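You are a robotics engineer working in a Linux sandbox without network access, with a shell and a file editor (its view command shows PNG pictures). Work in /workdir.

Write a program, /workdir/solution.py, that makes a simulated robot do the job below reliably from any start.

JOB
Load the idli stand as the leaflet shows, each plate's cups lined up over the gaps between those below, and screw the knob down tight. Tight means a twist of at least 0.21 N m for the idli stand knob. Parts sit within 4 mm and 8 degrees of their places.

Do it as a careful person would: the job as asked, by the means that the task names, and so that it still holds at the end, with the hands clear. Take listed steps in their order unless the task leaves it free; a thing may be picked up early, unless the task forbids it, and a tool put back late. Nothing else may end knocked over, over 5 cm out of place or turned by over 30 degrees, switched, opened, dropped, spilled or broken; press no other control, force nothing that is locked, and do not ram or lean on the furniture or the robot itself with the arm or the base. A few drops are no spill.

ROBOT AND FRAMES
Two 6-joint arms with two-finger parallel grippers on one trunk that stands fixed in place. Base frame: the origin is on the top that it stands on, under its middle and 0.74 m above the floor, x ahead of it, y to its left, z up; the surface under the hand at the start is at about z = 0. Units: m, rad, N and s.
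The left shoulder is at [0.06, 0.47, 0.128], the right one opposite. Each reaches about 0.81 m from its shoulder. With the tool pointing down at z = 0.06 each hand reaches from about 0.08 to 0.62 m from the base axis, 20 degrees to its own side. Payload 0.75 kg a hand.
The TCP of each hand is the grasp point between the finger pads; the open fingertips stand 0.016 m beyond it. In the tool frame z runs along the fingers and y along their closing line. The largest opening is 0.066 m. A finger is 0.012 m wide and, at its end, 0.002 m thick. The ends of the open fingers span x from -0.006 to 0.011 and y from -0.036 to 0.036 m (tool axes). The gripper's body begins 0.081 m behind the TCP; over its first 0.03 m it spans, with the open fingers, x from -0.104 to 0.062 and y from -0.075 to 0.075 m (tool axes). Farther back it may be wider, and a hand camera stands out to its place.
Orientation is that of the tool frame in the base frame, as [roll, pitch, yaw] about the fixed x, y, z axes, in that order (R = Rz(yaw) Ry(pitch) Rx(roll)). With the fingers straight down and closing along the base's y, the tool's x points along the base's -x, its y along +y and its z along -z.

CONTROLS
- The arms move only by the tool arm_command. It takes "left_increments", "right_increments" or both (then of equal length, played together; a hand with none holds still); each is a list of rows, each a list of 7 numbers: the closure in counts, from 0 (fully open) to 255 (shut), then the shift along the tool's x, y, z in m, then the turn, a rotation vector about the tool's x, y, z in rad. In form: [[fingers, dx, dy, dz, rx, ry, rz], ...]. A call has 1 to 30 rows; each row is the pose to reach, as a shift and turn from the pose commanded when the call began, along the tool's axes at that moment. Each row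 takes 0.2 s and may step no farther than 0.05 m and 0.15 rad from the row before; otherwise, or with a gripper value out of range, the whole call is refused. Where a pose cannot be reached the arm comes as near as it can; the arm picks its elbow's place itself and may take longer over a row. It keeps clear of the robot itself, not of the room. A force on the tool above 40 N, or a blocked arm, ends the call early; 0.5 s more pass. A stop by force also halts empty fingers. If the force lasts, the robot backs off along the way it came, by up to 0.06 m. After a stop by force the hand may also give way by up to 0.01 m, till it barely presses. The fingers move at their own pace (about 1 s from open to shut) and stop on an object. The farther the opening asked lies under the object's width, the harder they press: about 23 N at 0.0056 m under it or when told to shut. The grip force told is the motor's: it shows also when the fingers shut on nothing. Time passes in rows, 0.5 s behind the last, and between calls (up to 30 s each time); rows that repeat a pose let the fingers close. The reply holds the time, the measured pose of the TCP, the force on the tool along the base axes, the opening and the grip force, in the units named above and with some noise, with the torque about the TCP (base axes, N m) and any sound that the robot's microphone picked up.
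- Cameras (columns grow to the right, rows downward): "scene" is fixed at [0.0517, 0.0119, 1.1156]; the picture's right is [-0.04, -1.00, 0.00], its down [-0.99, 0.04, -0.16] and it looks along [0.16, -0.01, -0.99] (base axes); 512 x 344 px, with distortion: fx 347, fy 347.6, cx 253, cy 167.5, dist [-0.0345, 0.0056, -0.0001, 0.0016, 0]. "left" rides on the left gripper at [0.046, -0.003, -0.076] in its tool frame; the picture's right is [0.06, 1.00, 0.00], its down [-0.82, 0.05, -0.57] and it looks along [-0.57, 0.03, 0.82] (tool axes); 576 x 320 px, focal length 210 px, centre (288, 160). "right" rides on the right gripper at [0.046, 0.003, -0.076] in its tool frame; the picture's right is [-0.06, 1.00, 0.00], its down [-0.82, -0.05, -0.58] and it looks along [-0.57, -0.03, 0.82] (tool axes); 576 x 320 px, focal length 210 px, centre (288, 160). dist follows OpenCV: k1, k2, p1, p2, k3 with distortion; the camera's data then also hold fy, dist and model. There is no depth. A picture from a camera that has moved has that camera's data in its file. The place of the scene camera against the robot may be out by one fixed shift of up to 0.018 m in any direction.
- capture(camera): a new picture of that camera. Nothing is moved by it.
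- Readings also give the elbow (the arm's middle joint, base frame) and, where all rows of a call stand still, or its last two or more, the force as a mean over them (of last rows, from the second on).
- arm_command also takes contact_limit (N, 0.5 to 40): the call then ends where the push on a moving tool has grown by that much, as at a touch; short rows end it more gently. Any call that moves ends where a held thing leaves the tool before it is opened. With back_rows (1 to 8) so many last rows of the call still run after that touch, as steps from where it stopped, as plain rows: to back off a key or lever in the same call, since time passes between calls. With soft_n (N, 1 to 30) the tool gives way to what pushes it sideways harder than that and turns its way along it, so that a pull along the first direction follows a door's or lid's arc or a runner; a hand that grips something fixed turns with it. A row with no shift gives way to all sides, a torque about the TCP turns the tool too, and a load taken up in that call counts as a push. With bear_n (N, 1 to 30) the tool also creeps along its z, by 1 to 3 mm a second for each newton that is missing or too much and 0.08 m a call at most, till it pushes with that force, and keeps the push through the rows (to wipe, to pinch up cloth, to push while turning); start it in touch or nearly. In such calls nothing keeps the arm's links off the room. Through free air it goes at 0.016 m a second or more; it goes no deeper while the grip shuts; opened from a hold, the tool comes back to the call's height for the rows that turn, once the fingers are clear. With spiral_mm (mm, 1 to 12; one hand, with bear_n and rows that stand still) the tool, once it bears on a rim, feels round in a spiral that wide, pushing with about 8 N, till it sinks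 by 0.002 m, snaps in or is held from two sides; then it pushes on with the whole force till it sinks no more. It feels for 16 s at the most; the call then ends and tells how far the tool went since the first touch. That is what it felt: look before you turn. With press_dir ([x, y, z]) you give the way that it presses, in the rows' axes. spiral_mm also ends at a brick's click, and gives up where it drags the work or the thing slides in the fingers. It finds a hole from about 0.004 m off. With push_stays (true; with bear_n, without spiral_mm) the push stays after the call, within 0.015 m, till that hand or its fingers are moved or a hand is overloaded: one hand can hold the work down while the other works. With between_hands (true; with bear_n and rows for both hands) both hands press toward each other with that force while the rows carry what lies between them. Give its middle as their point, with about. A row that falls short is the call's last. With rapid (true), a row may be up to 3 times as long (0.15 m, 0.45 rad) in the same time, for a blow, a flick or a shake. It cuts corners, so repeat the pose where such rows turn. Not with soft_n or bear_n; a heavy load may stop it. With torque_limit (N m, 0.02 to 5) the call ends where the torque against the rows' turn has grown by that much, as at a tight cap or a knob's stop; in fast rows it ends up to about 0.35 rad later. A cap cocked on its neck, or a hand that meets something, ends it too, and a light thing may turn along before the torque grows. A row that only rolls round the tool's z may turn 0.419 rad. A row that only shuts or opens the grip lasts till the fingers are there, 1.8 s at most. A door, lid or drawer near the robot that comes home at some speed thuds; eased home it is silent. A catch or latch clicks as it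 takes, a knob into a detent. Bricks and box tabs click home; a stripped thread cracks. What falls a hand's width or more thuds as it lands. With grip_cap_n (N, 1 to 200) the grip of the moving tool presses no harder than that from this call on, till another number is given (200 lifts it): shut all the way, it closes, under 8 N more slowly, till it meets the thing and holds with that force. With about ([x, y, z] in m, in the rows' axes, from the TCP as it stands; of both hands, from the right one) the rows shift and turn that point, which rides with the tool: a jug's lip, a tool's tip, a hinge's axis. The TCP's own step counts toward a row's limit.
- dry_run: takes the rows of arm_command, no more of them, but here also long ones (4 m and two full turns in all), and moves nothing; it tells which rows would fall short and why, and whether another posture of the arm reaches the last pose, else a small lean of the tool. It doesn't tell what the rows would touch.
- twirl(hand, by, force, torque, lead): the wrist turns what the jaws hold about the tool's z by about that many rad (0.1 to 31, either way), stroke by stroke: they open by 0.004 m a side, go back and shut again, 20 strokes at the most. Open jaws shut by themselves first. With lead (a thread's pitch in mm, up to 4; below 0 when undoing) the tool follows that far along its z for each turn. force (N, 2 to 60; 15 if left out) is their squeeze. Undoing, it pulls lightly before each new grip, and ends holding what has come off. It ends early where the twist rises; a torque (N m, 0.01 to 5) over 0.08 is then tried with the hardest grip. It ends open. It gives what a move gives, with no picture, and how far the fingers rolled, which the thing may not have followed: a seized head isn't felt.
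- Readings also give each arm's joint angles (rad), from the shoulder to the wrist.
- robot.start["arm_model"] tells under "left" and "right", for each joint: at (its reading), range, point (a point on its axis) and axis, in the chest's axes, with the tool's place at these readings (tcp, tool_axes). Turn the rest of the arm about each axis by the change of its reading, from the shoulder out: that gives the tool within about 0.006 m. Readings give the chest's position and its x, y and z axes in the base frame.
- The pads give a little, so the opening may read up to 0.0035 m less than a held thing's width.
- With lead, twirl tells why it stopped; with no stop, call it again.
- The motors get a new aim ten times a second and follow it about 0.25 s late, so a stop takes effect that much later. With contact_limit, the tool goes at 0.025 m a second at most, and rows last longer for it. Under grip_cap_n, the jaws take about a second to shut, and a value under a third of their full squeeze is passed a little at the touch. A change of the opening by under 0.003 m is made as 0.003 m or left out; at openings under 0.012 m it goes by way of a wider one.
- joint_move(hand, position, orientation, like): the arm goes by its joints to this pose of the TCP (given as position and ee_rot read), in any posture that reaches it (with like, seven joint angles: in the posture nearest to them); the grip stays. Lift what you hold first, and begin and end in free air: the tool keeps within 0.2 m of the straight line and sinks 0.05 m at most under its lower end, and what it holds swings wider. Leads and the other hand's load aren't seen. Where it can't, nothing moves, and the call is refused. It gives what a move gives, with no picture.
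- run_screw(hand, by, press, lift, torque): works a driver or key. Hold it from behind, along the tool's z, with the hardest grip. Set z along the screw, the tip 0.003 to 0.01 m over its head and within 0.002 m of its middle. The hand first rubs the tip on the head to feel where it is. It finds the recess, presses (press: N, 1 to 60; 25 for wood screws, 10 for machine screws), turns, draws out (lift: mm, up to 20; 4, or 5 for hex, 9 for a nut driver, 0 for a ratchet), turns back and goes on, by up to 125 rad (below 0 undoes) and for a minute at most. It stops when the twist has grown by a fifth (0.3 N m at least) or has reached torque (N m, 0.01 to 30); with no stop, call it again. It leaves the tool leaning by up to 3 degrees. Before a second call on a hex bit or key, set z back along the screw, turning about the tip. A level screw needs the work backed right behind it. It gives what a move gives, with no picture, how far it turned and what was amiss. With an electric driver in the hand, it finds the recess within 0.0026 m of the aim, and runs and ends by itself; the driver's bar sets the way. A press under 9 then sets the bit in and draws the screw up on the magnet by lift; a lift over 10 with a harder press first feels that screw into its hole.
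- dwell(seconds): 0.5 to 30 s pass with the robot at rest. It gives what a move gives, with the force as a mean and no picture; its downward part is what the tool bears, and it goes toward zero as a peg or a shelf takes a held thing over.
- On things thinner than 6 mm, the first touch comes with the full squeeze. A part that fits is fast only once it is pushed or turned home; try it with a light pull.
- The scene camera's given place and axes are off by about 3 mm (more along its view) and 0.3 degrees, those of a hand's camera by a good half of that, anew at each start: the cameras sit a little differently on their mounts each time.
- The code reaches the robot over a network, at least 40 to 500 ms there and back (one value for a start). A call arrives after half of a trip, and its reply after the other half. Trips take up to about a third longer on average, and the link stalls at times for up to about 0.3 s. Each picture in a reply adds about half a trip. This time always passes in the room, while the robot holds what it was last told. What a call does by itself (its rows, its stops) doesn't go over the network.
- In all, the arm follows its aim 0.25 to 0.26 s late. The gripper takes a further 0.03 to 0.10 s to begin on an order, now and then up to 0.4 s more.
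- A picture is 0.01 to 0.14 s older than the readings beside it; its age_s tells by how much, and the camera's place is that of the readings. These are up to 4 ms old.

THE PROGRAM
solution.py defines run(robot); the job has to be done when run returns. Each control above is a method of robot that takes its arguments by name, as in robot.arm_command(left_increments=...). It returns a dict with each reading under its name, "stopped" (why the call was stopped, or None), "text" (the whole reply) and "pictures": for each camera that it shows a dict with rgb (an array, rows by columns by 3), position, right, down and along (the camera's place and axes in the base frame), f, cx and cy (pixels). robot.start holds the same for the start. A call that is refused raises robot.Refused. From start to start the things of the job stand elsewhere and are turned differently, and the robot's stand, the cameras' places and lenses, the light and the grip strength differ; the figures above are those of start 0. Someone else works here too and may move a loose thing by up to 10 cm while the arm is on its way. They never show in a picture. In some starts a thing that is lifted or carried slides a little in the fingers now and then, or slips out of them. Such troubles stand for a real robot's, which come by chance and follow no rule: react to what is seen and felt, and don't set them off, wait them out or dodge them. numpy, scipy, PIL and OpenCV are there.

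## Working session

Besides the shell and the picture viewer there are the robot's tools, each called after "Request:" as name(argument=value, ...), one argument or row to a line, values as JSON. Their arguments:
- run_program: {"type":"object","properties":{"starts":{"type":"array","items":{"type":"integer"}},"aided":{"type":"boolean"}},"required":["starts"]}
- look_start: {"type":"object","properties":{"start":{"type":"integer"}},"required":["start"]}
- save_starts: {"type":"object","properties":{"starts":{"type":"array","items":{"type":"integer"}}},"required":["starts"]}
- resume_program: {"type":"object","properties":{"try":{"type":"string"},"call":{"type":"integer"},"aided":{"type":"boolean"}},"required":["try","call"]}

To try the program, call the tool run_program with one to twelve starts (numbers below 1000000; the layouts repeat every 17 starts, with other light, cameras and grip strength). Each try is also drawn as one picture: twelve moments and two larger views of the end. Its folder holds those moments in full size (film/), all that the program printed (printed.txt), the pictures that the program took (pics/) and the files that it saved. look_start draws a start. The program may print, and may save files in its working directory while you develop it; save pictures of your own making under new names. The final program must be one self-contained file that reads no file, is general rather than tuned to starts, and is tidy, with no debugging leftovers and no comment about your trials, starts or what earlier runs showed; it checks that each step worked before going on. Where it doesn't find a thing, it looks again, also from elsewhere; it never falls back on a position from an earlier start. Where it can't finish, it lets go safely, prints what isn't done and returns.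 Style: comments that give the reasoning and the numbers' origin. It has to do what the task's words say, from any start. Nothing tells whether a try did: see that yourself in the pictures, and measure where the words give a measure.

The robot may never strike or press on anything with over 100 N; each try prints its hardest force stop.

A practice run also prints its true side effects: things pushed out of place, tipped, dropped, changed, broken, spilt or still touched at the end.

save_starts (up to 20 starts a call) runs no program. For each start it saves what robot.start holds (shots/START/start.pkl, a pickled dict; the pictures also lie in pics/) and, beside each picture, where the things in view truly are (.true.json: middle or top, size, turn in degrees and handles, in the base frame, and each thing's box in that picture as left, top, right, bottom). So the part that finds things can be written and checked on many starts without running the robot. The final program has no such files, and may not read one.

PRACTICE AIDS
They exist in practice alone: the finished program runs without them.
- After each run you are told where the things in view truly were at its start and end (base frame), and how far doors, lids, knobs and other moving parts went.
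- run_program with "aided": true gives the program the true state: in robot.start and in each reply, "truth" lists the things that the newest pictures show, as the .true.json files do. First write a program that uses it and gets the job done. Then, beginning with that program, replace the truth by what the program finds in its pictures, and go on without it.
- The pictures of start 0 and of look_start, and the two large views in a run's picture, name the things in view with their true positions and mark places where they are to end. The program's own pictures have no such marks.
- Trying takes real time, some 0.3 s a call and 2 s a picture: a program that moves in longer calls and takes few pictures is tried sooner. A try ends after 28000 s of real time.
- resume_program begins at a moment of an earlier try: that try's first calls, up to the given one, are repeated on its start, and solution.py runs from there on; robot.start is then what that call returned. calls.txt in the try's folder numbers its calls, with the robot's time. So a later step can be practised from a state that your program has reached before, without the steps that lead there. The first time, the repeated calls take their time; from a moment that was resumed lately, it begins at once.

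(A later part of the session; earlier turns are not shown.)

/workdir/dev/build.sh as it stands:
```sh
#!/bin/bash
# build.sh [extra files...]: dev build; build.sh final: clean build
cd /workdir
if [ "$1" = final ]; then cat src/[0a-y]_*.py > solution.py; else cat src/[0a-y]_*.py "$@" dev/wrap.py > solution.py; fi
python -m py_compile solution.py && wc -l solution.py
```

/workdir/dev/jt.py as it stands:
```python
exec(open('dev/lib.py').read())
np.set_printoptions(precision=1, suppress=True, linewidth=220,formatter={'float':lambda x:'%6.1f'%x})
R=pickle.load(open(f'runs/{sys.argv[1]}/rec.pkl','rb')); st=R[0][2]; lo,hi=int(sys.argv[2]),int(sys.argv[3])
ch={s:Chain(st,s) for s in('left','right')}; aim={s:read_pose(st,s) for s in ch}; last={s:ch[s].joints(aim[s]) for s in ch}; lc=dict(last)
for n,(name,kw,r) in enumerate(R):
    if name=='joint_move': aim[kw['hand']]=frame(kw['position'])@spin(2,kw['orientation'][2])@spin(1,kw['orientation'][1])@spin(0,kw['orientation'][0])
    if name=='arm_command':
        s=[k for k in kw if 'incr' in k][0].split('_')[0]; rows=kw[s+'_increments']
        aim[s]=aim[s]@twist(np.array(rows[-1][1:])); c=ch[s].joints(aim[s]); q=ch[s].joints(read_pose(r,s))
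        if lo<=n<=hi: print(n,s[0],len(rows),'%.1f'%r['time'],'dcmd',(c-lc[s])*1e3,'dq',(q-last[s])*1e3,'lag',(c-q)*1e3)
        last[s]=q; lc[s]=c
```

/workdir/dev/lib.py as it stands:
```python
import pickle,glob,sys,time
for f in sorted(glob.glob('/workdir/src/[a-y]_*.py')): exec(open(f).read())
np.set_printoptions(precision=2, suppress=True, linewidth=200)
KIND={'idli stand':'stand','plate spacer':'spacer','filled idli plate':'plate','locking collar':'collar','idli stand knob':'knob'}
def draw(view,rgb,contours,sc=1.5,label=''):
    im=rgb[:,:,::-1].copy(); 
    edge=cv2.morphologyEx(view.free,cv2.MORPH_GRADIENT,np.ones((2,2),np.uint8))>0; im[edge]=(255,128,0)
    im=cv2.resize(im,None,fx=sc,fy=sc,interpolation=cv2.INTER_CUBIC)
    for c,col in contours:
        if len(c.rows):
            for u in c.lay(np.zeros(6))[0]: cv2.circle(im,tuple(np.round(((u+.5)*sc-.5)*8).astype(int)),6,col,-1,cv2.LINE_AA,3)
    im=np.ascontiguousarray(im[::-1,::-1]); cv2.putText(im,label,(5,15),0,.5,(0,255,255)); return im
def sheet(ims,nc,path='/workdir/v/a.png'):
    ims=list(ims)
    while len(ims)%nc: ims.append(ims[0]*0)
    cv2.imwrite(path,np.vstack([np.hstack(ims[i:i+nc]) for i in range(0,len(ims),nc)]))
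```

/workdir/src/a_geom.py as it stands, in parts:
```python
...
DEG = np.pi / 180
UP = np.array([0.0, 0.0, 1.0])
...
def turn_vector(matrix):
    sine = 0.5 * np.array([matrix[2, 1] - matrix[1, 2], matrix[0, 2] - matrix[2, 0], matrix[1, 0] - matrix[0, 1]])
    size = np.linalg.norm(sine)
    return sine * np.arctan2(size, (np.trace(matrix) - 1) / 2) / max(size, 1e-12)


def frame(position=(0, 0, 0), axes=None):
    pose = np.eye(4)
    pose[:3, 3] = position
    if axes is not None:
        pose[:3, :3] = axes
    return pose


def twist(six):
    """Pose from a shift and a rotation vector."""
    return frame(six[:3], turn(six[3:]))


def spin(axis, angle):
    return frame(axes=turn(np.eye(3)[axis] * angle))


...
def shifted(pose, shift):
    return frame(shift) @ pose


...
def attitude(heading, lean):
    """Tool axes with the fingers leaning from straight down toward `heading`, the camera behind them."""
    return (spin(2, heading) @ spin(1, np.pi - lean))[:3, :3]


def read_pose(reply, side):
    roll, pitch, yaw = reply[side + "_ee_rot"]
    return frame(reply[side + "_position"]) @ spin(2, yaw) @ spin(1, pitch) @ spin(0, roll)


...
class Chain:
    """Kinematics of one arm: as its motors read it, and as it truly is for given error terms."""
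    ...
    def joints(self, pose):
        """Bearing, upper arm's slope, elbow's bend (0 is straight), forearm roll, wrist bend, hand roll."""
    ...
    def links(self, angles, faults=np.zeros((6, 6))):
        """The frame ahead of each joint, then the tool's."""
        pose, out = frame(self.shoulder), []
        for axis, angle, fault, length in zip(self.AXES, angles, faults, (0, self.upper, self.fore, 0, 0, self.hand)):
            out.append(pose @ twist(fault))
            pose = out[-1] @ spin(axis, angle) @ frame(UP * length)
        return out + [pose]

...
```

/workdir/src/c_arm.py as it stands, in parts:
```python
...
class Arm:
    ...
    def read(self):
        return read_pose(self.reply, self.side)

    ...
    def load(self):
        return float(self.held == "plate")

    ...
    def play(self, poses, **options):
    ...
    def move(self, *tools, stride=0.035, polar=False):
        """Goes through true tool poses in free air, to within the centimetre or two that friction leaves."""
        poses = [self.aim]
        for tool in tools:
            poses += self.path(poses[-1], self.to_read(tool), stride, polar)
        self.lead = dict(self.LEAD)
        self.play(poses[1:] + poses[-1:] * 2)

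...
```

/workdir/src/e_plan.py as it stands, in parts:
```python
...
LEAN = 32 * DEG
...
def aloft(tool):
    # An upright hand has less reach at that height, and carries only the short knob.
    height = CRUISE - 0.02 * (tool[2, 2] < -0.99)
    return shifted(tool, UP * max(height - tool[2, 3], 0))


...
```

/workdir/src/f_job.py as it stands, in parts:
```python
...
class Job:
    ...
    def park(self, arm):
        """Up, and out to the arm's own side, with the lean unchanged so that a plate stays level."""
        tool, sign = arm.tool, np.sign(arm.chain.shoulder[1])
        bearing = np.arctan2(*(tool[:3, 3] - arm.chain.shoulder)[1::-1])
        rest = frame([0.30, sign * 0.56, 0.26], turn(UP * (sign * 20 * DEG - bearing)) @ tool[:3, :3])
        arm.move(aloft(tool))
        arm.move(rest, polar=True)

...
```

```bash
cd /workdir; cut -c1-110 runs/009_start16/trace.txt; python dev/jt.py 009_start16 8 43
```

```text
[3 3]  move l [323.  146.1 264.7] miss [-0.   0.4 -1.4] q [-0.89  0.42  0.96  0.    1.78 -0.89]
[4 9]  move l [300. 560. 260.] miss [ 3.6  0.3 -5.7] q [ 0.35 -0.1   1.6   0.    1.68 -0.88]
[5 10]  move r [ 363.7 -207.5  215.1] miss [-0.3 -0.3 -2.2] q [ 0.71  0.35  1.23 -0.    1.58  0.71]
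[6 13]  move r [330.   0. 230.] miss [-1.1 -3.  -7. ] q [ 1.13  0.49  1.09 -0.25  1.08  0.5 ]
[7 15]  move r [330.   0. 260.] miss [-0.5 -1.1 -6.6] q [ 1.13  0.5   0.98 -0.24  1.17  0.47]
[8 16]   step r z 242.0 miss [ 0.5 -0.3 -4.3] [-0.63  0.25 -0.11] F [ 8.6 17.7  6.4] w 66.1
[9 17]   step r z 234.0 miss [ 0.5  1.2 -0.9] [-0.34  0.13  0.2 ] F [ 8.9 19.1  6.2] w 66.1
[10 18]   step r z 234.0 miss [-0.2  0.1 -2.9] [-0.6   0.28  0.2 ] F [10.1 22.1  6.6] w 66.1
[11 20]   step r z 234.0 miss [0.6 0.5 2.7] [ 0.19 -0.1   0.25] F [ 1.   2.8 -6.4] w 66.1
[12 21]   step r z 234.0 miss [-0.4 -0.4 -2.6] [-0.3   0.08  0.09] F [1.9 1.6 7. ] w 66.1
[13 23]   step r z 234.0 miss [-1.3  0.3  1.4] [0.   0.12 0.36] F [ 3.6  8.1 -2.7] w 66.1
[14 25]   step r z 231.0 miss [-0.2  1.9 -0.3] [ 0.34  0.17 -0.09] F [0.9 1.7 4.8] w 66.1
[15 26]   step r z 228.0 miss [0.7 1.4 1.2] [ 0.19  0.2  -0.03] F [ 6.5 14.3  1.6] w 66.1
[16 27]   step r z 225.0 miss [ 0.  -1.8 -1.1] [-0.33  0.51  0.02] F [ 9.5 19.7  6.3] w 66.1
[17 29]   step r z 222.0 miss [ 0.2 -0.6 -2.2] [ 0.04 -0.   -0.07] F [2.4 5.4 6.4] w 66.1
[18 30]   step r z 218.0 miss [ 0.1 -0.6  1.5] [-0.12 -0.13  0.2 ] F [-0.1 -0.5  3.1] w 66.1
[19 31]   step r z 210.0 miss [ 0.1 -0.5  0.9] [-0.19 -0.05  0.26] F [0.3 2.4 6.8] w 66.1
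[20 32]   step r z 200.0 miss [-0.6  0.4 -0.8] [ 0.38  0.58 -0.42] F [-0.5  0.2  3.8] w 66.1
[21 34]   step r z 200.0 miss [ 0.  -0.2  1.8] [ 0.52  0.03 -0.11] F [ 6.9 14.5 -0.1] w 66.1
[22 35]   step r z 200.0 miss [-0.9 -0.9 -1.3] [ 0.34  0.02 -0.26] F [1.1 2.9 6. ] w 66.1
[23 36]   step r z 200.0 miss [-1.8 -0.8 -4.2] [-0.26  0.27  0.3 ] F [ -6.6 -11.2  -3.7] w 66.1
[24 37]  move r [328.2  -0.8 225. ] miss [ -1.4  -0.8 -10. ] q [ 1.13  0.5   1.11 -0.25  1.06  0.5 ]
[25 39]  move r [ 330. -100.  225.] miss [  0.1   4.6 -16.5] q [ 1.1   0.29  1.41 -0.42  1.08  0.87]
[26 41]  move r [ 330. -100.  130.] miss [-1.  -0.9  1.1] q [ 1.1   0.33  1.64 -0.51  0.82  1.04]
[27 43]   step r z 112.0 miss [-0.2 -1.1  2.4] [-0.06 -0.05 -0.13] F [0.8 2.6 7.8] w 66.1
[28 44]   step r z 104.0 miss [ 0.3 -0.3 -0.1] [-0.19  0.02 -0.14] F [0.3 1.8 7.5] w 66.1
[29 45]   step r z 104.0 miss [-0.4  0.7 -1.8] [0.04 0.11 0.14] F [0.6 2.3 6.2] w 66.1
[30 46]   step r z 104.0 miss [ 0.2 -1.4 -3.9] [-0.18  0.27 -0.02] F [ 6.9 16.  -1.7] w 66.1
[31 48]   step r z 104.0 miss [-0.2 -1.1 -2.3] [ 0.1   0.25 -0.2 ] F [ 1.6  0.4 -9.3] w 66.1
[32 49]   step r z 104.0 miss [0.7 0.3 1.8] [ 0.65 -0.28  0.12] F [ 5.   7.3 -4.4] w 66.1
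[33 50]   step r z 101.0 miss [-1.2 -1.  -2.1] [-0.05  0.07  0.08] F [-1.8 -4.8  1.3] w 66.1
[34 52]   step r z 98.0 miss [-1.2 -1.2 -1. ] [-0.43  0.24  0.  ] F [ -5.4 -11.4  -0.2] w 66.1
[35 53]   step r z 95.0 miss [0.  2.6 0.9] [0.64 0.02 0.07] F [-1.4 -0.7  4.3] w 66.1
[36 54]   step r z 92.0 miss [1.1 1.2 1.2] [ 0.1  -0.18  0.22] F [0.1 1.5 5.4] w 66.1
[37 55]   step r z 88.0 miss [ 0.  -0.7 -0.1] [ 0.28  0.01 -0.43] F [0.9 1.6 7.5] w 66.1
[38 56]   step r z 80.0 miss [ 1.1 -0.   0.4] [-0.52 -0.35  0.51] F [0.  2.2 6.7] w 66.1
[39 58]   step r z 70.0 miss [ 0.7  0.3 -0.4] [ 0.19 -0.02 -0.2 ] F [0.5 2.4 7. ] w 66.1
[40 59]   step r z 70.0 miss [-0.2  0.3 -1.2] [ 0.03 -0.02  0.1 ] F [ 5.3  9.6 -4.7] w 66.1
[41 60]   step r z 70.0 miss [-0.5  0.2 -1.2] [ 0.02  0.16 -0.04] F [ 4.9 10.4 -5.9] w 66.1
[42 61]   step r z 70.0 miss [ 0.3 -1.  -0.4] [ 0.    0.22 -0.04] F [ 4.7 12.2 -6.1] w 66.1
[43 64]  move r [ 330.3 -101.   225. ] miss [  0.1   0.3 -21.8] q [ 1.09  0.28  1.44 -0.41  1.07  0.87]
[44 68]  move r [ 250. -350.  225.] miss [ 1.9 -0.3 -2.9] q [ 0.17 -0.51  2.09  0.46  1.27 -1.03]
[45 70]  move r [ 250. -350.  100.] miss [-1.8 -1.3  1.1] q [ 0.16 -0.41  2.46  0.62  0.86 -1.33]
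[46 72]   step r z 82.0 miss [-0.8 -0.2  1.7] [ 0.07 -0.6   0.37] F [ 0.6 -1.8  6.6] w 66.1
[47 73]   step r z 74.0 miss [-0.  -0.2  0.8] [-0.05 -0.17 -0.33] F [-0.5 -3.4  9.3] w 66.1
[48 74]   step r z 74.0 miss [-0.7  0.1 -1.4] [-0.24  0.09  0.28] F [-9.8 -0.5  0.6] w 66.1
[49 76]   step r z 74.0 miss [ 1.7 -0.2  3.2] [ 0.05 -1.33  0.17] F [ 8.6  0.3 -4.4] w 66.1
[50 77]   step r z 74.0 miss [ 0.8 -0.3 -0.8] [-0.11 -0.03 -0.16] F [-0.8  0.   7.8] w 66.1
[51 78]   step r z 74.0 miss [ 0.8 -0.4 -0.9] [ 0.06 -0.22  0.01] F [11.2  2.  -4. ] w 66.1
[52 79]   step r z 71.0 miss [-0.2 -0.4 -0.9] [-0.21  0.56  0.15] F [-1.9  0.8  6.1] w 66.1
[53 80]   step r z 68.0 miss [0.  0.2 0.8] [ 0.05 -0.11  0.13] F [-0.3 -2.6  4.3] w 66.1
[54 81]   step r z 65.0 miss [0.8 1.1 0.9] [ 0.05 -0.37  0.09] F [-0.8 -3.7  9. ] w 66.1
[55 83]   step r z 62.0 miss [-0.   0.1  0.1] [-0.07  0.33  0.41] F [-1.5  2.   5.8] w 66.1
[56 84]   step r z 58.0 miss [-1.7  1.6 -0.1] [0.3  0.16 0.18] F [-0.4 -2.7  6.9] w 66.1
[57 85]   step r z 50.0 miss [-0.1 -0.3  0.4] [-0.21  0.01 -0.04] F [ 0.2 -2.5  9. ] w 66.1
[58 86]   step r z 40.0 miss [-0.4  0.8  0.2] [ 0.3  -0.11  0.31] F [-0.2  0.2  8.9] w 66.1
[59 88]   step r z 40.0 miss [ 0.6 -0.1 -0.4] [-0.29  0.39 -0.08] F [-10.9  -4.6   2.3] w 66.1
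[60 89]   step r z 40.0 miss [ 2.  -0.3  2.2] [ 0.03 -0.69 -0.2 ] F [11.   4.6 -3.9] w 66.1
[61 90]   step r z 40.0 miss [-0.9  1.   0.9] [ 0.   -0.19  0.07] F [ 2.2 -2.5  6.3] w 66.1
[62 93]  move r [ 249.1 -349.   225. ] miss [-0.8 -0.4 -9.2] q [ 0.17 -0.51  2.11  0.47  1.26 -1.03]
[63 97]  move r [ 420. -100.  225.] miss [-0.9 -1.3 -6.2] q [ 0.74  0.39  1.25  0.19  0.99 -0.37]
[64 99]  move r [ 420. -100.  100.] miss [-0.7 -1.2  0. ] q [ 0.74  0.49  1.52  0.28  0.62 -0.5 ]
[65 100]   step r z 82.0 miss [-0.6 -0.7  2.2] [-0.16  0.12 -0.19] F [2.2 1.4 6.8] w 66.1
[66 101]   step r z 74.0 miss [-0.1  0.2 -0.7] [ 0.06 -0.06 -0.05] F [1.5 2.3 5.2] w 66.1
[67 103]   step r z 74.0 miss [-0.6  0.8 -1.5] [ 0.06 -0.07  0.29] F [ 3.7  2.9 -4.6] w 66.1
[68 104]   step r z 74.0 miss [ 0.  -0.4 -2. ] [ 0.38  0.26 -0.4 ] F [11.8 11.9 -2.3] w 66.1
[69 105]   step r z 74.0 miss [ 0.3 -1.1 -0.2] [-0.38  0.2  -0.1 ] F [ 0.   0.2 -6.7] w 66.1
[70 106]   step r z 74.0 miss [0.4 1.1 0.8] [ 0.04 -0.34  0.25] F [11.9 10.2 -1.6] w 66.1
[71 108]   step r z 71.0 miss [-0.9 -0.6 -2.7] [-0.18  0.08  0.18] F [-2.9 -0.9  3.5] w 66.1
[72 109]   step r z 68.0 miss [-0.8 -1.  -1.3] [-0.33  0.28  0.24] F [-3.9 -3.   3.8] w 66.1
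[73 110]   step r z 65.0 miss [ 0.1 -0.7 -0.1] [-0.31  0.09  0.15] F [-5.7 -6.2  4.1] w 66.1
[74 111]   step r z 62.0 miss [1.7 2.5 2.8] [ 0.75 -0.13 -0.61] F [0.9 0.4 6.3] w 66.1
[75 113]   step r z 58.0 miss [0.7 1.5 0.2] [-0.01 -0.08  0.15] F [2.3 2.7 6.8] w 66.1
[76 114]   step r z 50.0 miss [-0.5  0.3  1.6] [-0.01 -0.19  0.26] F [1.8 2.3 7.3] w 66.1
[77 115]   step r z 40.0 miss [-0.2 -0.6 -1. ] [-0.36  0.23  0.15] F [-0.5 -1.   5.5] w 66.1
[78 116]   step r z 40.0 miss [-0.6  0.5 -1.2] [ 0.04  0.01 -0.02] F [12.9 12.1 -3.4] w 66.1
[79 118]   step r z 40.0 miss [ 0.2 -0.8 -1.3] [ 0.09 -0.02  0.16] F [11.1 11.3 -6.1] w 66.1
[80 119]   step r z 40.0 miss [0.7 0.2 0.6] [ 0.36 -0.01 -0.9 ] F [ 3.8  2.9 -7.6] w 66.1
[80 119] END real 42 cpu 1
8 r 3 16.1 dcmd [   1.0  -35.4   68.2  -10.0  -63.9   19.9] dq [   1.4   -0.4   54.5  -13.5  -53.4   18.7] lag [   1.6  -37.3    0.1   -2.2   -7.9    2.8]
9 r 3 17.3 dcmd [   0.0   -8.3   28.0   -0.0  -31.2    0.0] dq [   0.2   -0.0   17.1    0.2  -23.3    0.5] lag [   1.5  -45.6   11.1   -2.4  -15.8    2.4]
10 r 3 18.5 dcmd [   0.0   -5.1    4.7   -0.0    0.0    0.0] dq [   0.2   -1.6    7.3    0.3   -0.4    0.4] lag [   1.3  -49.1    8.4   -2.7  -15.5    2.0]
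11 r 3 19.6 dcmd [  -3.7   -3.6  -20.8   -0.0    0.0   -0.0] dq [  -1.3   -6.9   -3.5    0.2   -5.2   -0.9] lag [  -1.1  -45.8   -8.9   -3.0  -10.2    2.9]
12 r 5 21.2 dcmd [   3.3   42.9   22.6   -0.0   -0.0    0.0] dq [   2.0    1.3   13.0   -3.8   -3.8    6.6] lag [   0.2   -4.1    0.7    0.9   -6.5   -3.7]
13 r 5 23.0 dcmd [   0.0  -43.3  -13.9   -0.0    0.0   -0.0] dq [   0.4   -2.5   -8.6    5.8    5.3   -6.5] lag [  -0.2  -44.9   -4.6   -4.9  -11.7    2.8]
14 r 5 24.6 dcmd [  -3.9   42.0   18.0   -0.0  -14.8   10.3] dq [  -0.3    5.1    9.2   -3.2  -16.7   13.7] lag [  -3.8   -8.0    4.2   -1.8   -9.8   -0.6]
15 r 4 26.0 dcmd [  -1.8  -38.2    8.5   -0.0    0.0   -0.0] dq [  -2.2    1.2    2.6    0.9   -2.0   -3.2] lag [  -3.4  -47.3   10.1   -2.6   -7.9    2.6]
16 r 3 27.2 dcmd [  -0.6   -5.0   20.8   -0.0  -16.2    0.0] dq [  -2.3   -5.3   22.0    1.9   -6.8   -1.8] lag [  -1.7  -47.0    8.8   -4.5  -17.3    4.3]
17 r 4 28.6 dcmd [   5.8   39.6    9.1   -8.2  -12.7    5.3] dq [   3.1   -1.1   19.1  -11.9  -25.6   13.3] lag [   1.0   -6.3   -1.2   -0.9   -4.4   -3.7]
18 r 3 29.7 dcmd [   0.8    3.7   -3.9    0.0    0.0    0.0] dq [   0.4    0.0    1.0   -0.8   -0.6   -4.9] lag [   1.4   -2.6   -6.1   -0.0   -3.8    1.2]
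19 r 3 30.9 dcmd [  -3.9    3.4   31.0   -0.0  -29.3    8.7] dq [  -0.4    2.6   24.1   -2.3  -24.4    5.9] lag [  -2.0   -1.9    0.8    2.3   -8.6    4.1]
20 r 3 32.1 dcmd [  -1.3    3.4   31.0    0.0  -35.1   17.9] dq [  -0.5    4.2   32.3    1.6  -36.7   24.5] lag [  -2.8   -2.6   -0.5    0.7   -7.1   -2.5]
21 r 4 33.5 dcmd [   5.5  -45.6    0.6  -10.3   -0.0    0.0] dq [  -0.0   -6.2    3.6   -5.8   -4.8   -4.2] lag [   2.7  -42.0   -3.5   -3.9   -2.2    1.7]
22 r 4 34.9 dcmd [   0.0   42.5    0.0   -0.0    0.0   -0.0] dq [   2.3   -0.5   10.4   -5.5   -5.4    8.1] lag [   0.4    1.0  -13.8    1.7    3.2   -6.4]
23 r 3 36.0 dcmd [  -0.0    6.1   -6.5    0.0   10.6   -7.1] dq [  -0.0    4.8   -1.0    6.4    4.5  -13.8] lag [   0.5    2.3  -19.4   -4.7    9.3    0.3]
24 r 4 37.4 dcmd [  -0.5   -8.3  -69.1   19.7   82.1  -28.9] dq [  -0.0    2.0  -74.0   20.1   88.4  -27.1] lag [   0.0   -8.0  -14.6   -5.1    3.1   -1.5]
25 r 7 39.4 dcmd [ -33.8 -236.1  325.4 -168.9   17.3  380.1] dq [ -30.9 -205.6  307.0 -169.6   21.6  373.5] lag [  -2.9  -38.5    3.8   -4.5   -1.2    5.1]
26 r 7 41.4 dcmd [  -0.0   77.5  227.2 -100.9 -272.2  170.4] dq [  -2.2   36.8  227.4  -97.8 -261.6  165.9] lag [  -0.7    2.1    3.6   -7.5  -11.8    9.6]
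27 r 4 42.8 dcmd [  -2.0   20.8   32.0  -32.1  -51.8   44.1] dq [  -0.5   21.1   34.9  -35.4  -53.1   48.9] lag [  -2.2    1.8    0.7   -4.2  -10.5    4.8]
28 r 3 44.0 dcmd [   0.0   17.8   13.8  -15.5  -28.8   21.3] dq [  -0.3   19.4   11.3  -15.5  -23.9   21.4] lag [  -2.0    0.2    3.1   -4.2  -15.3    4.7]
29 r 3 45.1 dcmd [   3.8   -0.0    0.0    0.0    0.0   -0.0] dq [   0.4    1.8    3.8    0.7  -10.1    0.2] lag [   1.5   -1.6   -0.7   -4.9   -5.2    4.5]
30 r 4 46.5 dcmd [  -5.2  -33.5    5.3   -0.0   -0.0    0.0] dq [  -3.8    0.9    5.1    0.6   -1.7   -0.7] lag [   0.0  -36.0   -0.5   -5.5   -3.4    5.2]
31 r 3 47.7 dcmd [   3.2   -6.6  -12.3    0.0    0.0   -0.0] dq [   1.1   -3.5   -0.4    0.5    1.1    4.3] lag [   2.1  -39.1  -12.4   -6.0   -4.5    0.9]
32 r 3 48.9 dcmd [   0.7   -2.8   -3.1   -0.0    0.0    0.0] dq [   0.1   -7.0   -0.7   -6.1   -6.0    0.1] lag [   2.7  -34.8  -14.7    0.1    1.5    0.7]
33 r 5 50.5 dcmd [   1.1   44.6   15.7    0.0    0.0    0.0] dq [   3.1   10.1    7.7   -4.0   -1.6    7.9] lag [   0.7   -0.4   -6.8    4.1    3.1   -7.1]
34 r 3 51.7 dcmd [  -2.0    6.1  -13.4    0.0    0.0    0.0] dq [   0.2    5.5   -2.6    1.5    4.5   -1.6] lag [  -1.5    0.2  -17.6    2.6   -1.4   -5.5]
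35 r 3 52.9 dcmd [  -1.2    4.8   14.2  -17.2  -26.2   22.9] dq [  -0.8    5.6    0.3   -7.7  -22.6   14.8] lag [  -2.0   -0.5   -3.7   -6.9   -4.9    2.6]
36 r 3 54.1 dcmd [  -0.5    4.0    7.7   -8.7    0.0    0.0] dq [  -1.5    5.1    3.0   -9.3   -0.9    1.1] lag [  -1.0   -1.6    1.0   -6.4   -4.0    1.5]
37 r 3 55.3 dcmd [  -0.8    5.6    9.1    0.0  -10.0   16.6] dq [   0.7    3.9   14.0  -10.9  -11.5   27.2] lag [  -2.4    0.2   -4.0    4.6   -2.5   -9.1]
38 r 3 56.5 dcmd [  -0.0   15.7    7.3  -24.9  -18.0   10.7] dq [   0.3   17.6    4.0  -19.4  -14.0    1.1] lag [  -2.7   -1.7   -0.7   -0.9   -6.6    0.5]
39 r 3 57.7 dcmd [   0.0   16.1   16.2  -17.7  -29.1   38.9] dq [  -1.0   18.0   15.6  -20.2  -31.9   45.1] lag [  -1.7   -3.6   -0.1    1.7   -3.8   -5.7]
40 r 4 59.0 dcmd [   3.4  -33.8    2.4    0.0   -0.0   -0.0] dq [   1.6    0.3    2.3   -0.7   -1.4   -3.0] lag [   0.1  -37.8    0.0    2.4   -2.4   -2.7]
41 r 3 60.2 dcmd [  -3.2   -3.3    1.0    0.0    0.0    0.0] dq [  -0.2   -0.0   -1.2    5.4    2.4   -2.4] lag [  -2.9  -41.1    2.2   -3.1   -4.7   -0.3]
42 r 3 61.4 dcmd [  -1.2   -2.7    0.0   -0.0    0.0    0.0] dq [  -3.7   -3.3    1.3    4.3    0.2   -7.2] lag [  -0.4  -40.5    0.9   -7.3   -4.9    6.9]
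43 r 9 63.8 dcmd [   0.4 -131.8 -322.4  222.0  437.1 -329.1] dq [  -2.4 -139.4 -302.2  219.6  422.9 -325.0] lag [   2.4  -32.9  -19.3   -5.0    9.3    2.8]
```

```bash
cd /workdir; cat > dev/jt2.py <<'E'
exec(open('dev/lib.py').read())
np.set_printoptions(precision=1, suppress=True, linewidth=220,formatter={'float':lambda x:'%6.1f'%x})
R=pickle.load(open(f'runs/{sys.argv[1]}/rec.pkl','rb')); st=R[0][2]; lo,hi=int(sys.argv[2]),int(sys.argv[3])
ch={s:Chain(st,s) for s in('left','right')}; aim={s:read_pose(st,s) for s in ch}; D=[]
for n,(name,kw,r) in enumerate(R):
    if name=='joint_move': aim[kw['hand']]=frame(kw['position'])@spin(2,kw['orientation'][2])@spin(1,kw['orientation'][1])@spin(0,kw['orientation'][0])
    if name=='arm_command':
        s=[k for k in kw if 'incr' in k][0].split('_')[0]; rows=kw[s+'_increments']; old=aim[s]
        aim[s]=aim[s]@twist(np.array(rows[-1][1:])); c=ch[s].joints(aim[s]); rp=read_pose(r,s); q=ch[s].joints(rp)
        Lk=ch[s].links(q); J=np.array([np.r_[np.cross(l[:3,a],rp[:3,3]-l[:3,3]),l[:3,a]] for l,a in zip(Lk,Chain.AXES)]).T
        tau=-J.T@np.r_[r[s+'_contact_force'],r[s+'_ft_torque']]
        if s=='right' and n>5: D.append((n,c-q,tau,J,(aim[s]-old)[:3,3],turn_vector(aim[s][:3,:3]@old[:3,:3].T)))
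lag=np.array([d[1] for d in D]); tau=np.array([d[2] for d in D])
for j in range(6):
    k=np.polyfit(tau[:,j],lag[:,j],1); print(j,'kp %.1f'%(1/k[0]),'bias %.1f'%(k[1]*1e3),'res %.1f'%(np.std(lag[:,j]-np.polyval(k,tau[:,j]))*1e3),'corr %.2f'%np.corrcoef(tau[:,j],lag[:,j])[0,1],'tau range',tau[:,j].min().round(2),tau[:,j].max().round(2))
K=[np.polyfit(tau[:,j],lag[:,j],1) for j in range(6)]
for d in D:
    if lo<=d[0]<=hi:
        res=d[1]-np.array([np.polyval(K[j],d[2][j]) for j in range(6)])
        print(d[0],'tau',d[2]*[10,1,1,10,10,10],'res',res*1e3,'cart',d[3]@res*1e3,'step',d[4]*1e3)
E
python dev/jt2.py 009_start16 8 43
```

```text
0 kp 1502.5 bias -0.2 res 2.6 corr 0.15 tau range -1.67 1.17
1 kp 162.5 bias -16.1 res 14.8 corr 0.64 tau range -4.13 3.53
2 kp 496.4 bias -5.1 res 4.1 corr 0.80 tau range -5.85 6.18
3 kp -318.9 bias 1.4 res 5.7 corr -0.17 tau range -0.8 0.75
4 kp -958.8 bias -4.3 res 5.1 corr -0.32 tau range -3.79 4.43
5 kp 73.7 bias -1.4 res 6.5 corr 0.11 tau range -0.13 0.11
8 tau [  -6.5    0.9    5.2    3.4   36.1    0.3] res [   2.3  -26.6   -5.3   -2.5    0.1    3.9] cart [  -1.6   -1.5   16.5   29.2  -14.5   -1.1] step [  -1.4   -2.8   -1.4]
9 tau [  -8.5    0.7    5.5    1.4   38.2   -0.6] res [   2.3  -33.8    5.2   -3.3   -7.6    4.6] cart [  -2.0   -2.3   17.1   32.9  -16.8    0.2] step [  -0.6    0.5   -3.7]
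10 tau [ -11.2    0.6    6.2    1.5   44.3   -0.2] res [   2.3  -36.7    1.1   -3.6   -6.5    3.6] cart [  -1.8   -2.1   20.2   37.9  -19.9    0.7] step [  -0.6   -1.2    0.8]
11 tau [  -2.6   -3.9   -2.2   -2.7   -2.4    0.4] res [  -0.7   -5.4    0.7   -5.2   -6.2    3.8] cart [   1.2   -0.2    3.5    9.0   -8.0   -2.5] step [   2.8    1.3   10.4]
12 tau [   5.6    3.1    2.7    4.5    5.5   -0.0] res [   0.1   -7.0    0.4    0.9   -1.6   -2.3] cart [  -0.4   -0.4    3.7    6.8   -3.4    2.4] step [  -0.8    2.5  -32.2]
13 tau [  -4.5   -2.5    0.2   -1.2   11.7    0.2] res [   0.3  -13.2   -0.0   -6.7   -6.2    3.9] cart [   0.6   -0.7    8.0   16.1  -12.9   -1.7] step [  -1.3   -2.8   28.9]
14 tau [   0.1    2.1    1.9    2.8    5.0    0.6] res [  -3.6   -4.9    5.3   -2.2   -5.0    0.1] cart [   1.7   -1.5    1.1    3.1   -3.9   -2.4] step [   3.6    3.5  -28.4]
15 tau [  -8.6   -0.3    3.7    1.0   33.4   -0.1] res [  -2.6  -29.4    7.7   -3.7   -0.1    4.1] cart [  -0.0   -4.8   13.0   19.8  -11.2   -6.1] step [  -1.6   -5.7   17.2]
16 tau [  -7.6    0.8    5.8    3.1   39.1    0.1] res [  -0.9  -35.8    2.2   -4.9   -8.9    5.6] cart [   0.0   -2.6   19.4   38.2  -20.7   -3.4] step [  -0.5   -0.9   -4.1]
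17 tau [  -2.1    2.4    3.1    1.9   11.5   -0.4] res [   1.4   -5.3   -2.4   -1.6    1.1   -1.8] cart [  -0.5    0.0    3.8    4.5   -4.9    2.7] step [   0.3    5.6  -23.3]
18 tau [   1.7    1.4    0.9    2.2   -0.9    0.3] res [   1.5    4.6   -2.7   -0.7    0.4    2.3] cart [  -0.3    1.1   -1.4   -1.4    1.1   -0.5] step [   0.1    1.2   -0.4]
19 tau [  -4.1    3.0    2.7    2.9    5.8    0.7] res [  -1.5   -4.4    0.5    1.8   -3.7    4.5] cart [   0.4   -0.1    2.4    9.4    0.0   -4.5] step [   1.0   -0.9  -11.4]
20 tau [  -2.7    1.9    1.4    0.4    2.4   -0.1] res [  -2.4    1.6    1.9   -0.5   -2.5   -1.0] cart [   1.2   -0.5   -1.3   -1.5   -0.3   -0.8] step [  -0.1    0.5  -10.9]
21 tau [  -6.2   -1.3    3.1   -0.4   27.4   -0.8] res [   3.4  -18.1   -4.6   -5.3    4.9    4.3] cart [  -1.2   -0.7   11.3   15.6  -11.1   -1.1] step [  -2.8   -2.8   24.8]
22 tau [  -1.5    2.5    2.5    1.6    6.0   -0.2] res [   0.8    1.5  -13.8    0.8    8.1   -4.7] cart [   0.3    1.5    3.8    2.4   -3.0    2.5] step [   1.6    3.3  -23.0]
23 tau [  -1.5   -0.8   -3.7   -3.3  -22.3    0.1] res [   0.8   23.2   -6.8   -7.1   11.3    1.6] cart [   1.4    0.5  -10.5  -27.2    5.4   -2.7] step [   0.2   -0.3   -1.7]
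24 tau [   6.0   -2.3   -5.4   -2.6  -29.8    0.2] res [  -0.1   22.3    1.3   -7.3    4.2   -0.4] cart [   1.7    0.3  -12.6  -28.4    5.0   -0.6] step [  -1.7   -1.9   23.4]
25 tau [ -14.8   -0.4    4.8    1.5   39.3   -0.4] res [  -1.7  -20.2   -0.8   -5.4    7.2    7.1] cart [   0.4   -3.4    9.4   13.7  -10.5  -10.0] step [   1.8  -99.2    0.0]
26 tau [  -3.9    2.6    2.3    2.4    1.9   -0.4] res [  -0.2    2.4    4.0   -8.1   -7.3   11.6] cart [   0.8    0.0   -1.6    2.9   -3.4   -3.6] step [   0.0   -0.0  -95.0]
27 tau [  -1.6    3.2    3.1    4.2    4.6   -0.8] res [  -1.9   -1.7   -0.6   -4.3   -5.7    7.3] cart [   1.4    0.7    1.5    8.8   -4.2   -3.5] step [   1.2    0.0  -15.8]
28 tau [  -1.5    3.0    2.7    4.0    2.2   -0.2] res [  -1.6   -2.2    2.8   -4.3  -10.8    6.5] cart [   0.8    0.8    0.8   10.2   -3.7   -0.0] step [   0.1    1.2  -10.4]
29 tau [  -2.0    2.4    2.4    4.7    2.5    0.5] res [   1.8   -0.6   -0.5   -4.8   -0.6    5.3] cart [  -0.0    0.7    0.8    2.2   -3.3   -0.2] step [  -1.4    1.0    0.0]
30 tau [ -16.3   -0.6    4.5    4.6   26.8    0.7] res [   1.4  -16.0   -4.5   -5.4    3.7    5.6] cart [   0.9    1.2    8.9   15.6  -12.0   -2.5] step [   1.4   -2.3   13.3]
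31 tau [   3.8   -4.1   -2.8   -2.9   -2.8    1.0] res [   2.1    2.4   -1.6   -8.3   -0.5    0.9] cart [   0.4    0.9    0.0   -3.1   -6.1    5.5] step [   0.5    4.2    7.3]
32 tau [   1.7   -2.2    0.8    0.0    7.7   -1.0] res [   2.8   -5.3  -11.2   -1.2    6.6    3.6] cart [   0.7    2.7    6.0   10.3   -6.8   -2.7] step [   0.1    1.0    2.4]
33 tau [   4.0    0.8   -0.7    0.5   -4.2    0.4] res [   0.6   10.5   -0.2    2.9    7.0   -6.2] cart [  -0.7   -1.3   -5.2  -17.1    6.8    1.2] step [  -2.8   -4.5  -25.8]
34 tau [  11.7   -0.6   -4.2   -5.0  -24.3   -0.5] res [  -2.1   20.2   -4.1   -0.4    0.4   -3.4] cart [   1.1   -0.1   -7.7  -16.6    6.5    0.8] step [   2.6    3.0    1.8]
35 tau [  -0.9    1.5    0.7    0.4   -4.1   -0.4] res [  -1.7    6.3    0.1   -8.2   -1.0    4.6] cart [   1.5   -0.6   -2.3   -5.8   -2.7   -1.1] step [   0.5    0.3   -4.7]
36 tau [  -2.0    2.3    2.1    1.9    3.1   -1.0] res [  -0.6    0.3    1.9   -7.1    0.7    4.3] cart [   0.8   -1.0   -0.4   -3.2   -3.6   -1.0] step [  -0.0   -2.6   -3.9]
37 tau [   1.8    3.1    2.7    4.6    1.4   -0.6] res [  -2.3   -2.5   -4.4    4.6    1.9   -6.9] cart [   1.0    0.4    2.2    2.8   -0.6    0.2] step [  -1.1   -1.0   -5.2]
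38 tau [  -3.3    2.7    2.5    2.7    2.3   -0.7] res [  -2.2   -2.4   -0.5   -1.4   -2.0    2.9] cart [   1.1    0.0    1.5    5.3   -2.1   -2.9] step [   1.3    0.5   -7.2]
39 tau [  -1.7    2.9    2.7    3.8    2.6   -0.7] res [  -1.3   -5.6   -0.5    1.5    0.8   -3.4] cart [   0.6   -0.1    2.6    3.6   -2.2    0.3] step [  -1.1   -0.0  -10.4]
40 tau [  -7.0   -1.5    2.2    3.2   16.6    1.0] res [   0.8  -12.6    0.7    2.0    3.7   -2.6] cart [  -0.3   -0.0    5.2    6.8   -4.1    0.1] step [  -0.9    1.7   14.6]
41 tau [ -10.8   -1.9    2.1    1.2   19.2    0.3] res [  -2.0  -13.4    3.1   -4.0    1.6    0.7] cart [   1.0   -1.1    5.2    6.6   -7.4   -1.0] step [   1.1   -1.0    1.2]
42 tau [ -16.7   -1.9    2.5    0.9   22.8    0.6] res [   0.9  -12.9    0.9   -8.4    1.8    7.6] cart [   0.8    0.2    5.9    9.7  -10.1   -1.7] step [   0.5   -0.2    1.2]
43 tau [  -1.3   -3.8   -2.8   -5.1    0.3    0.1] res [   2.8    6.9   -8.6   -7.9   13.6    4.0] cart [   0.5   -0.1   -0.2  -11.6   -2.1   -4.9] step [  -1.7   -2.3  136.7]
```

```bash
cd /workdir; cat > dev/x1.py <<'E'

def run(robot):
    job=Job(robot); a=job.arms[1]; job.park(job.arms[0])
    tool=frame([0.33,-0.0,0.2],attitude(40*DEG,LEAN))
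    a.move(aloft(a.tool)); a.move(shifted(tool,UP*0.06),polar=True); a.move(tool)
    q=a.chain.joints(a.aim)
    def go(j,d,n=3):
        q[j]+=d*1e-3; a.play([a.chain.links(q)[6]]*n)
    a.play([a.aim]*20)
    for d in (-30,30,-30,30,-30,30,-30,30): go(1,d)
    for j,d in ((2,4),(4,4),(1,3)):
        for s in [1]*9+[-1]*(12 if j!=1 else 0): go(j,s*d)
    for k in range(8):
        g=shifted(a.aim,UP*-0.002); a.play([g]*3)
    for k in range(4):
        g=shifted(a.aim,UP*0.002); a.play([g]*3)
        g=shifted(a.aim,UP*-0.002); a.play([g]*3)
E
dev/build.sh dev/x1.py; sed -i "s/'lag',(c-q)\*1e3)/'lag',(c-q)*1e3,'p',(read_pose(r,s)-aim[s])[:3,3]*1e3)/" dev/jt.py
```

```text
1077 solution.py
```

Request:
run_program(
  starts=[16],
  aided=true,
)

```text
start 16: the program ran to its end; ended at 108 s after 83 calls; force stops 0; side effects: none; picture: runs/010_start16/film.png
truly, at the start (base frame, m): idli stand middle [0.322, -0.003, 0.081], turned -99.0 degrees; plate spacer middle [0.242, 0.121, 0.009], turned 31.0 degrees; filled idli plate middle [0.4, 0.189, 0.014], turned -87.0 degrees; plate spacer middle [0.2, 0.18, 0.009], turned 110.0 degrees; filled idli plate middle [0.382, -0.206, 0.014], turned -106.0 degrees; plate spacer middle [0.445, -0.053, 0.009], turned 11.0 degrees; filled idli plate middle [0.22, 0.333, 0.014], turned -67.0 degrees; plate spacer middle [0.183, 0.092, 0.009], turned -110.0 degrees; filled idli plate middle [0.173, -0.296, 0.014], turned -98.0 degrees; locking collar middle [0.154, -0.057, 0.005], turned 0.0 degrees; idli stand knob middle [0.205, -0.143, 0.013], turned -94.0 degrees; idli stand leaflet middle [0.609, -0.01, 0.133], turned -90.0 degrees
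truly, at the end (base frame, m): idli stand middle [0.322, -0.003, 0.081], turned -99.0 degrees; plate spacer middle [0.242, 0.121, 0.009], turned 31.0 degrees; filled idli plate middle [0.4, 0.189, 0.014], turned -87.0 degrees; plate spacer middle [0.2, 0.18, 0.009], turned 110.0 degrees; filled idli plate middle [0.382, -0.206, 0.014], turned -106.0 degrees; plate spacer middle [0.445, -0.053, 0.009], turned 11.0 degrees; filled idli plate middle [0.22, 0.333, 0.014], turned -67.0 degrees; plate spacer middle [0.183, 0.092, 0.009], turned -110.0 degrees; filled idli plate middle [0.173, -0.296, 0.014], turned -98.0 degrees; locking collar middle [0.154, -0.057, 0.005], turned 0.0 degrees; idli stand knob middle [0.205, -0.143, 0.013], turned -94.0 degrees; idli stand leaflet middle [0.609, -0.01, 0.133], turned -90.0 degrees; pan support middle [0.125, 0.8, 0.032], turned -86.0 degrees
calls 83 t 108.1
```

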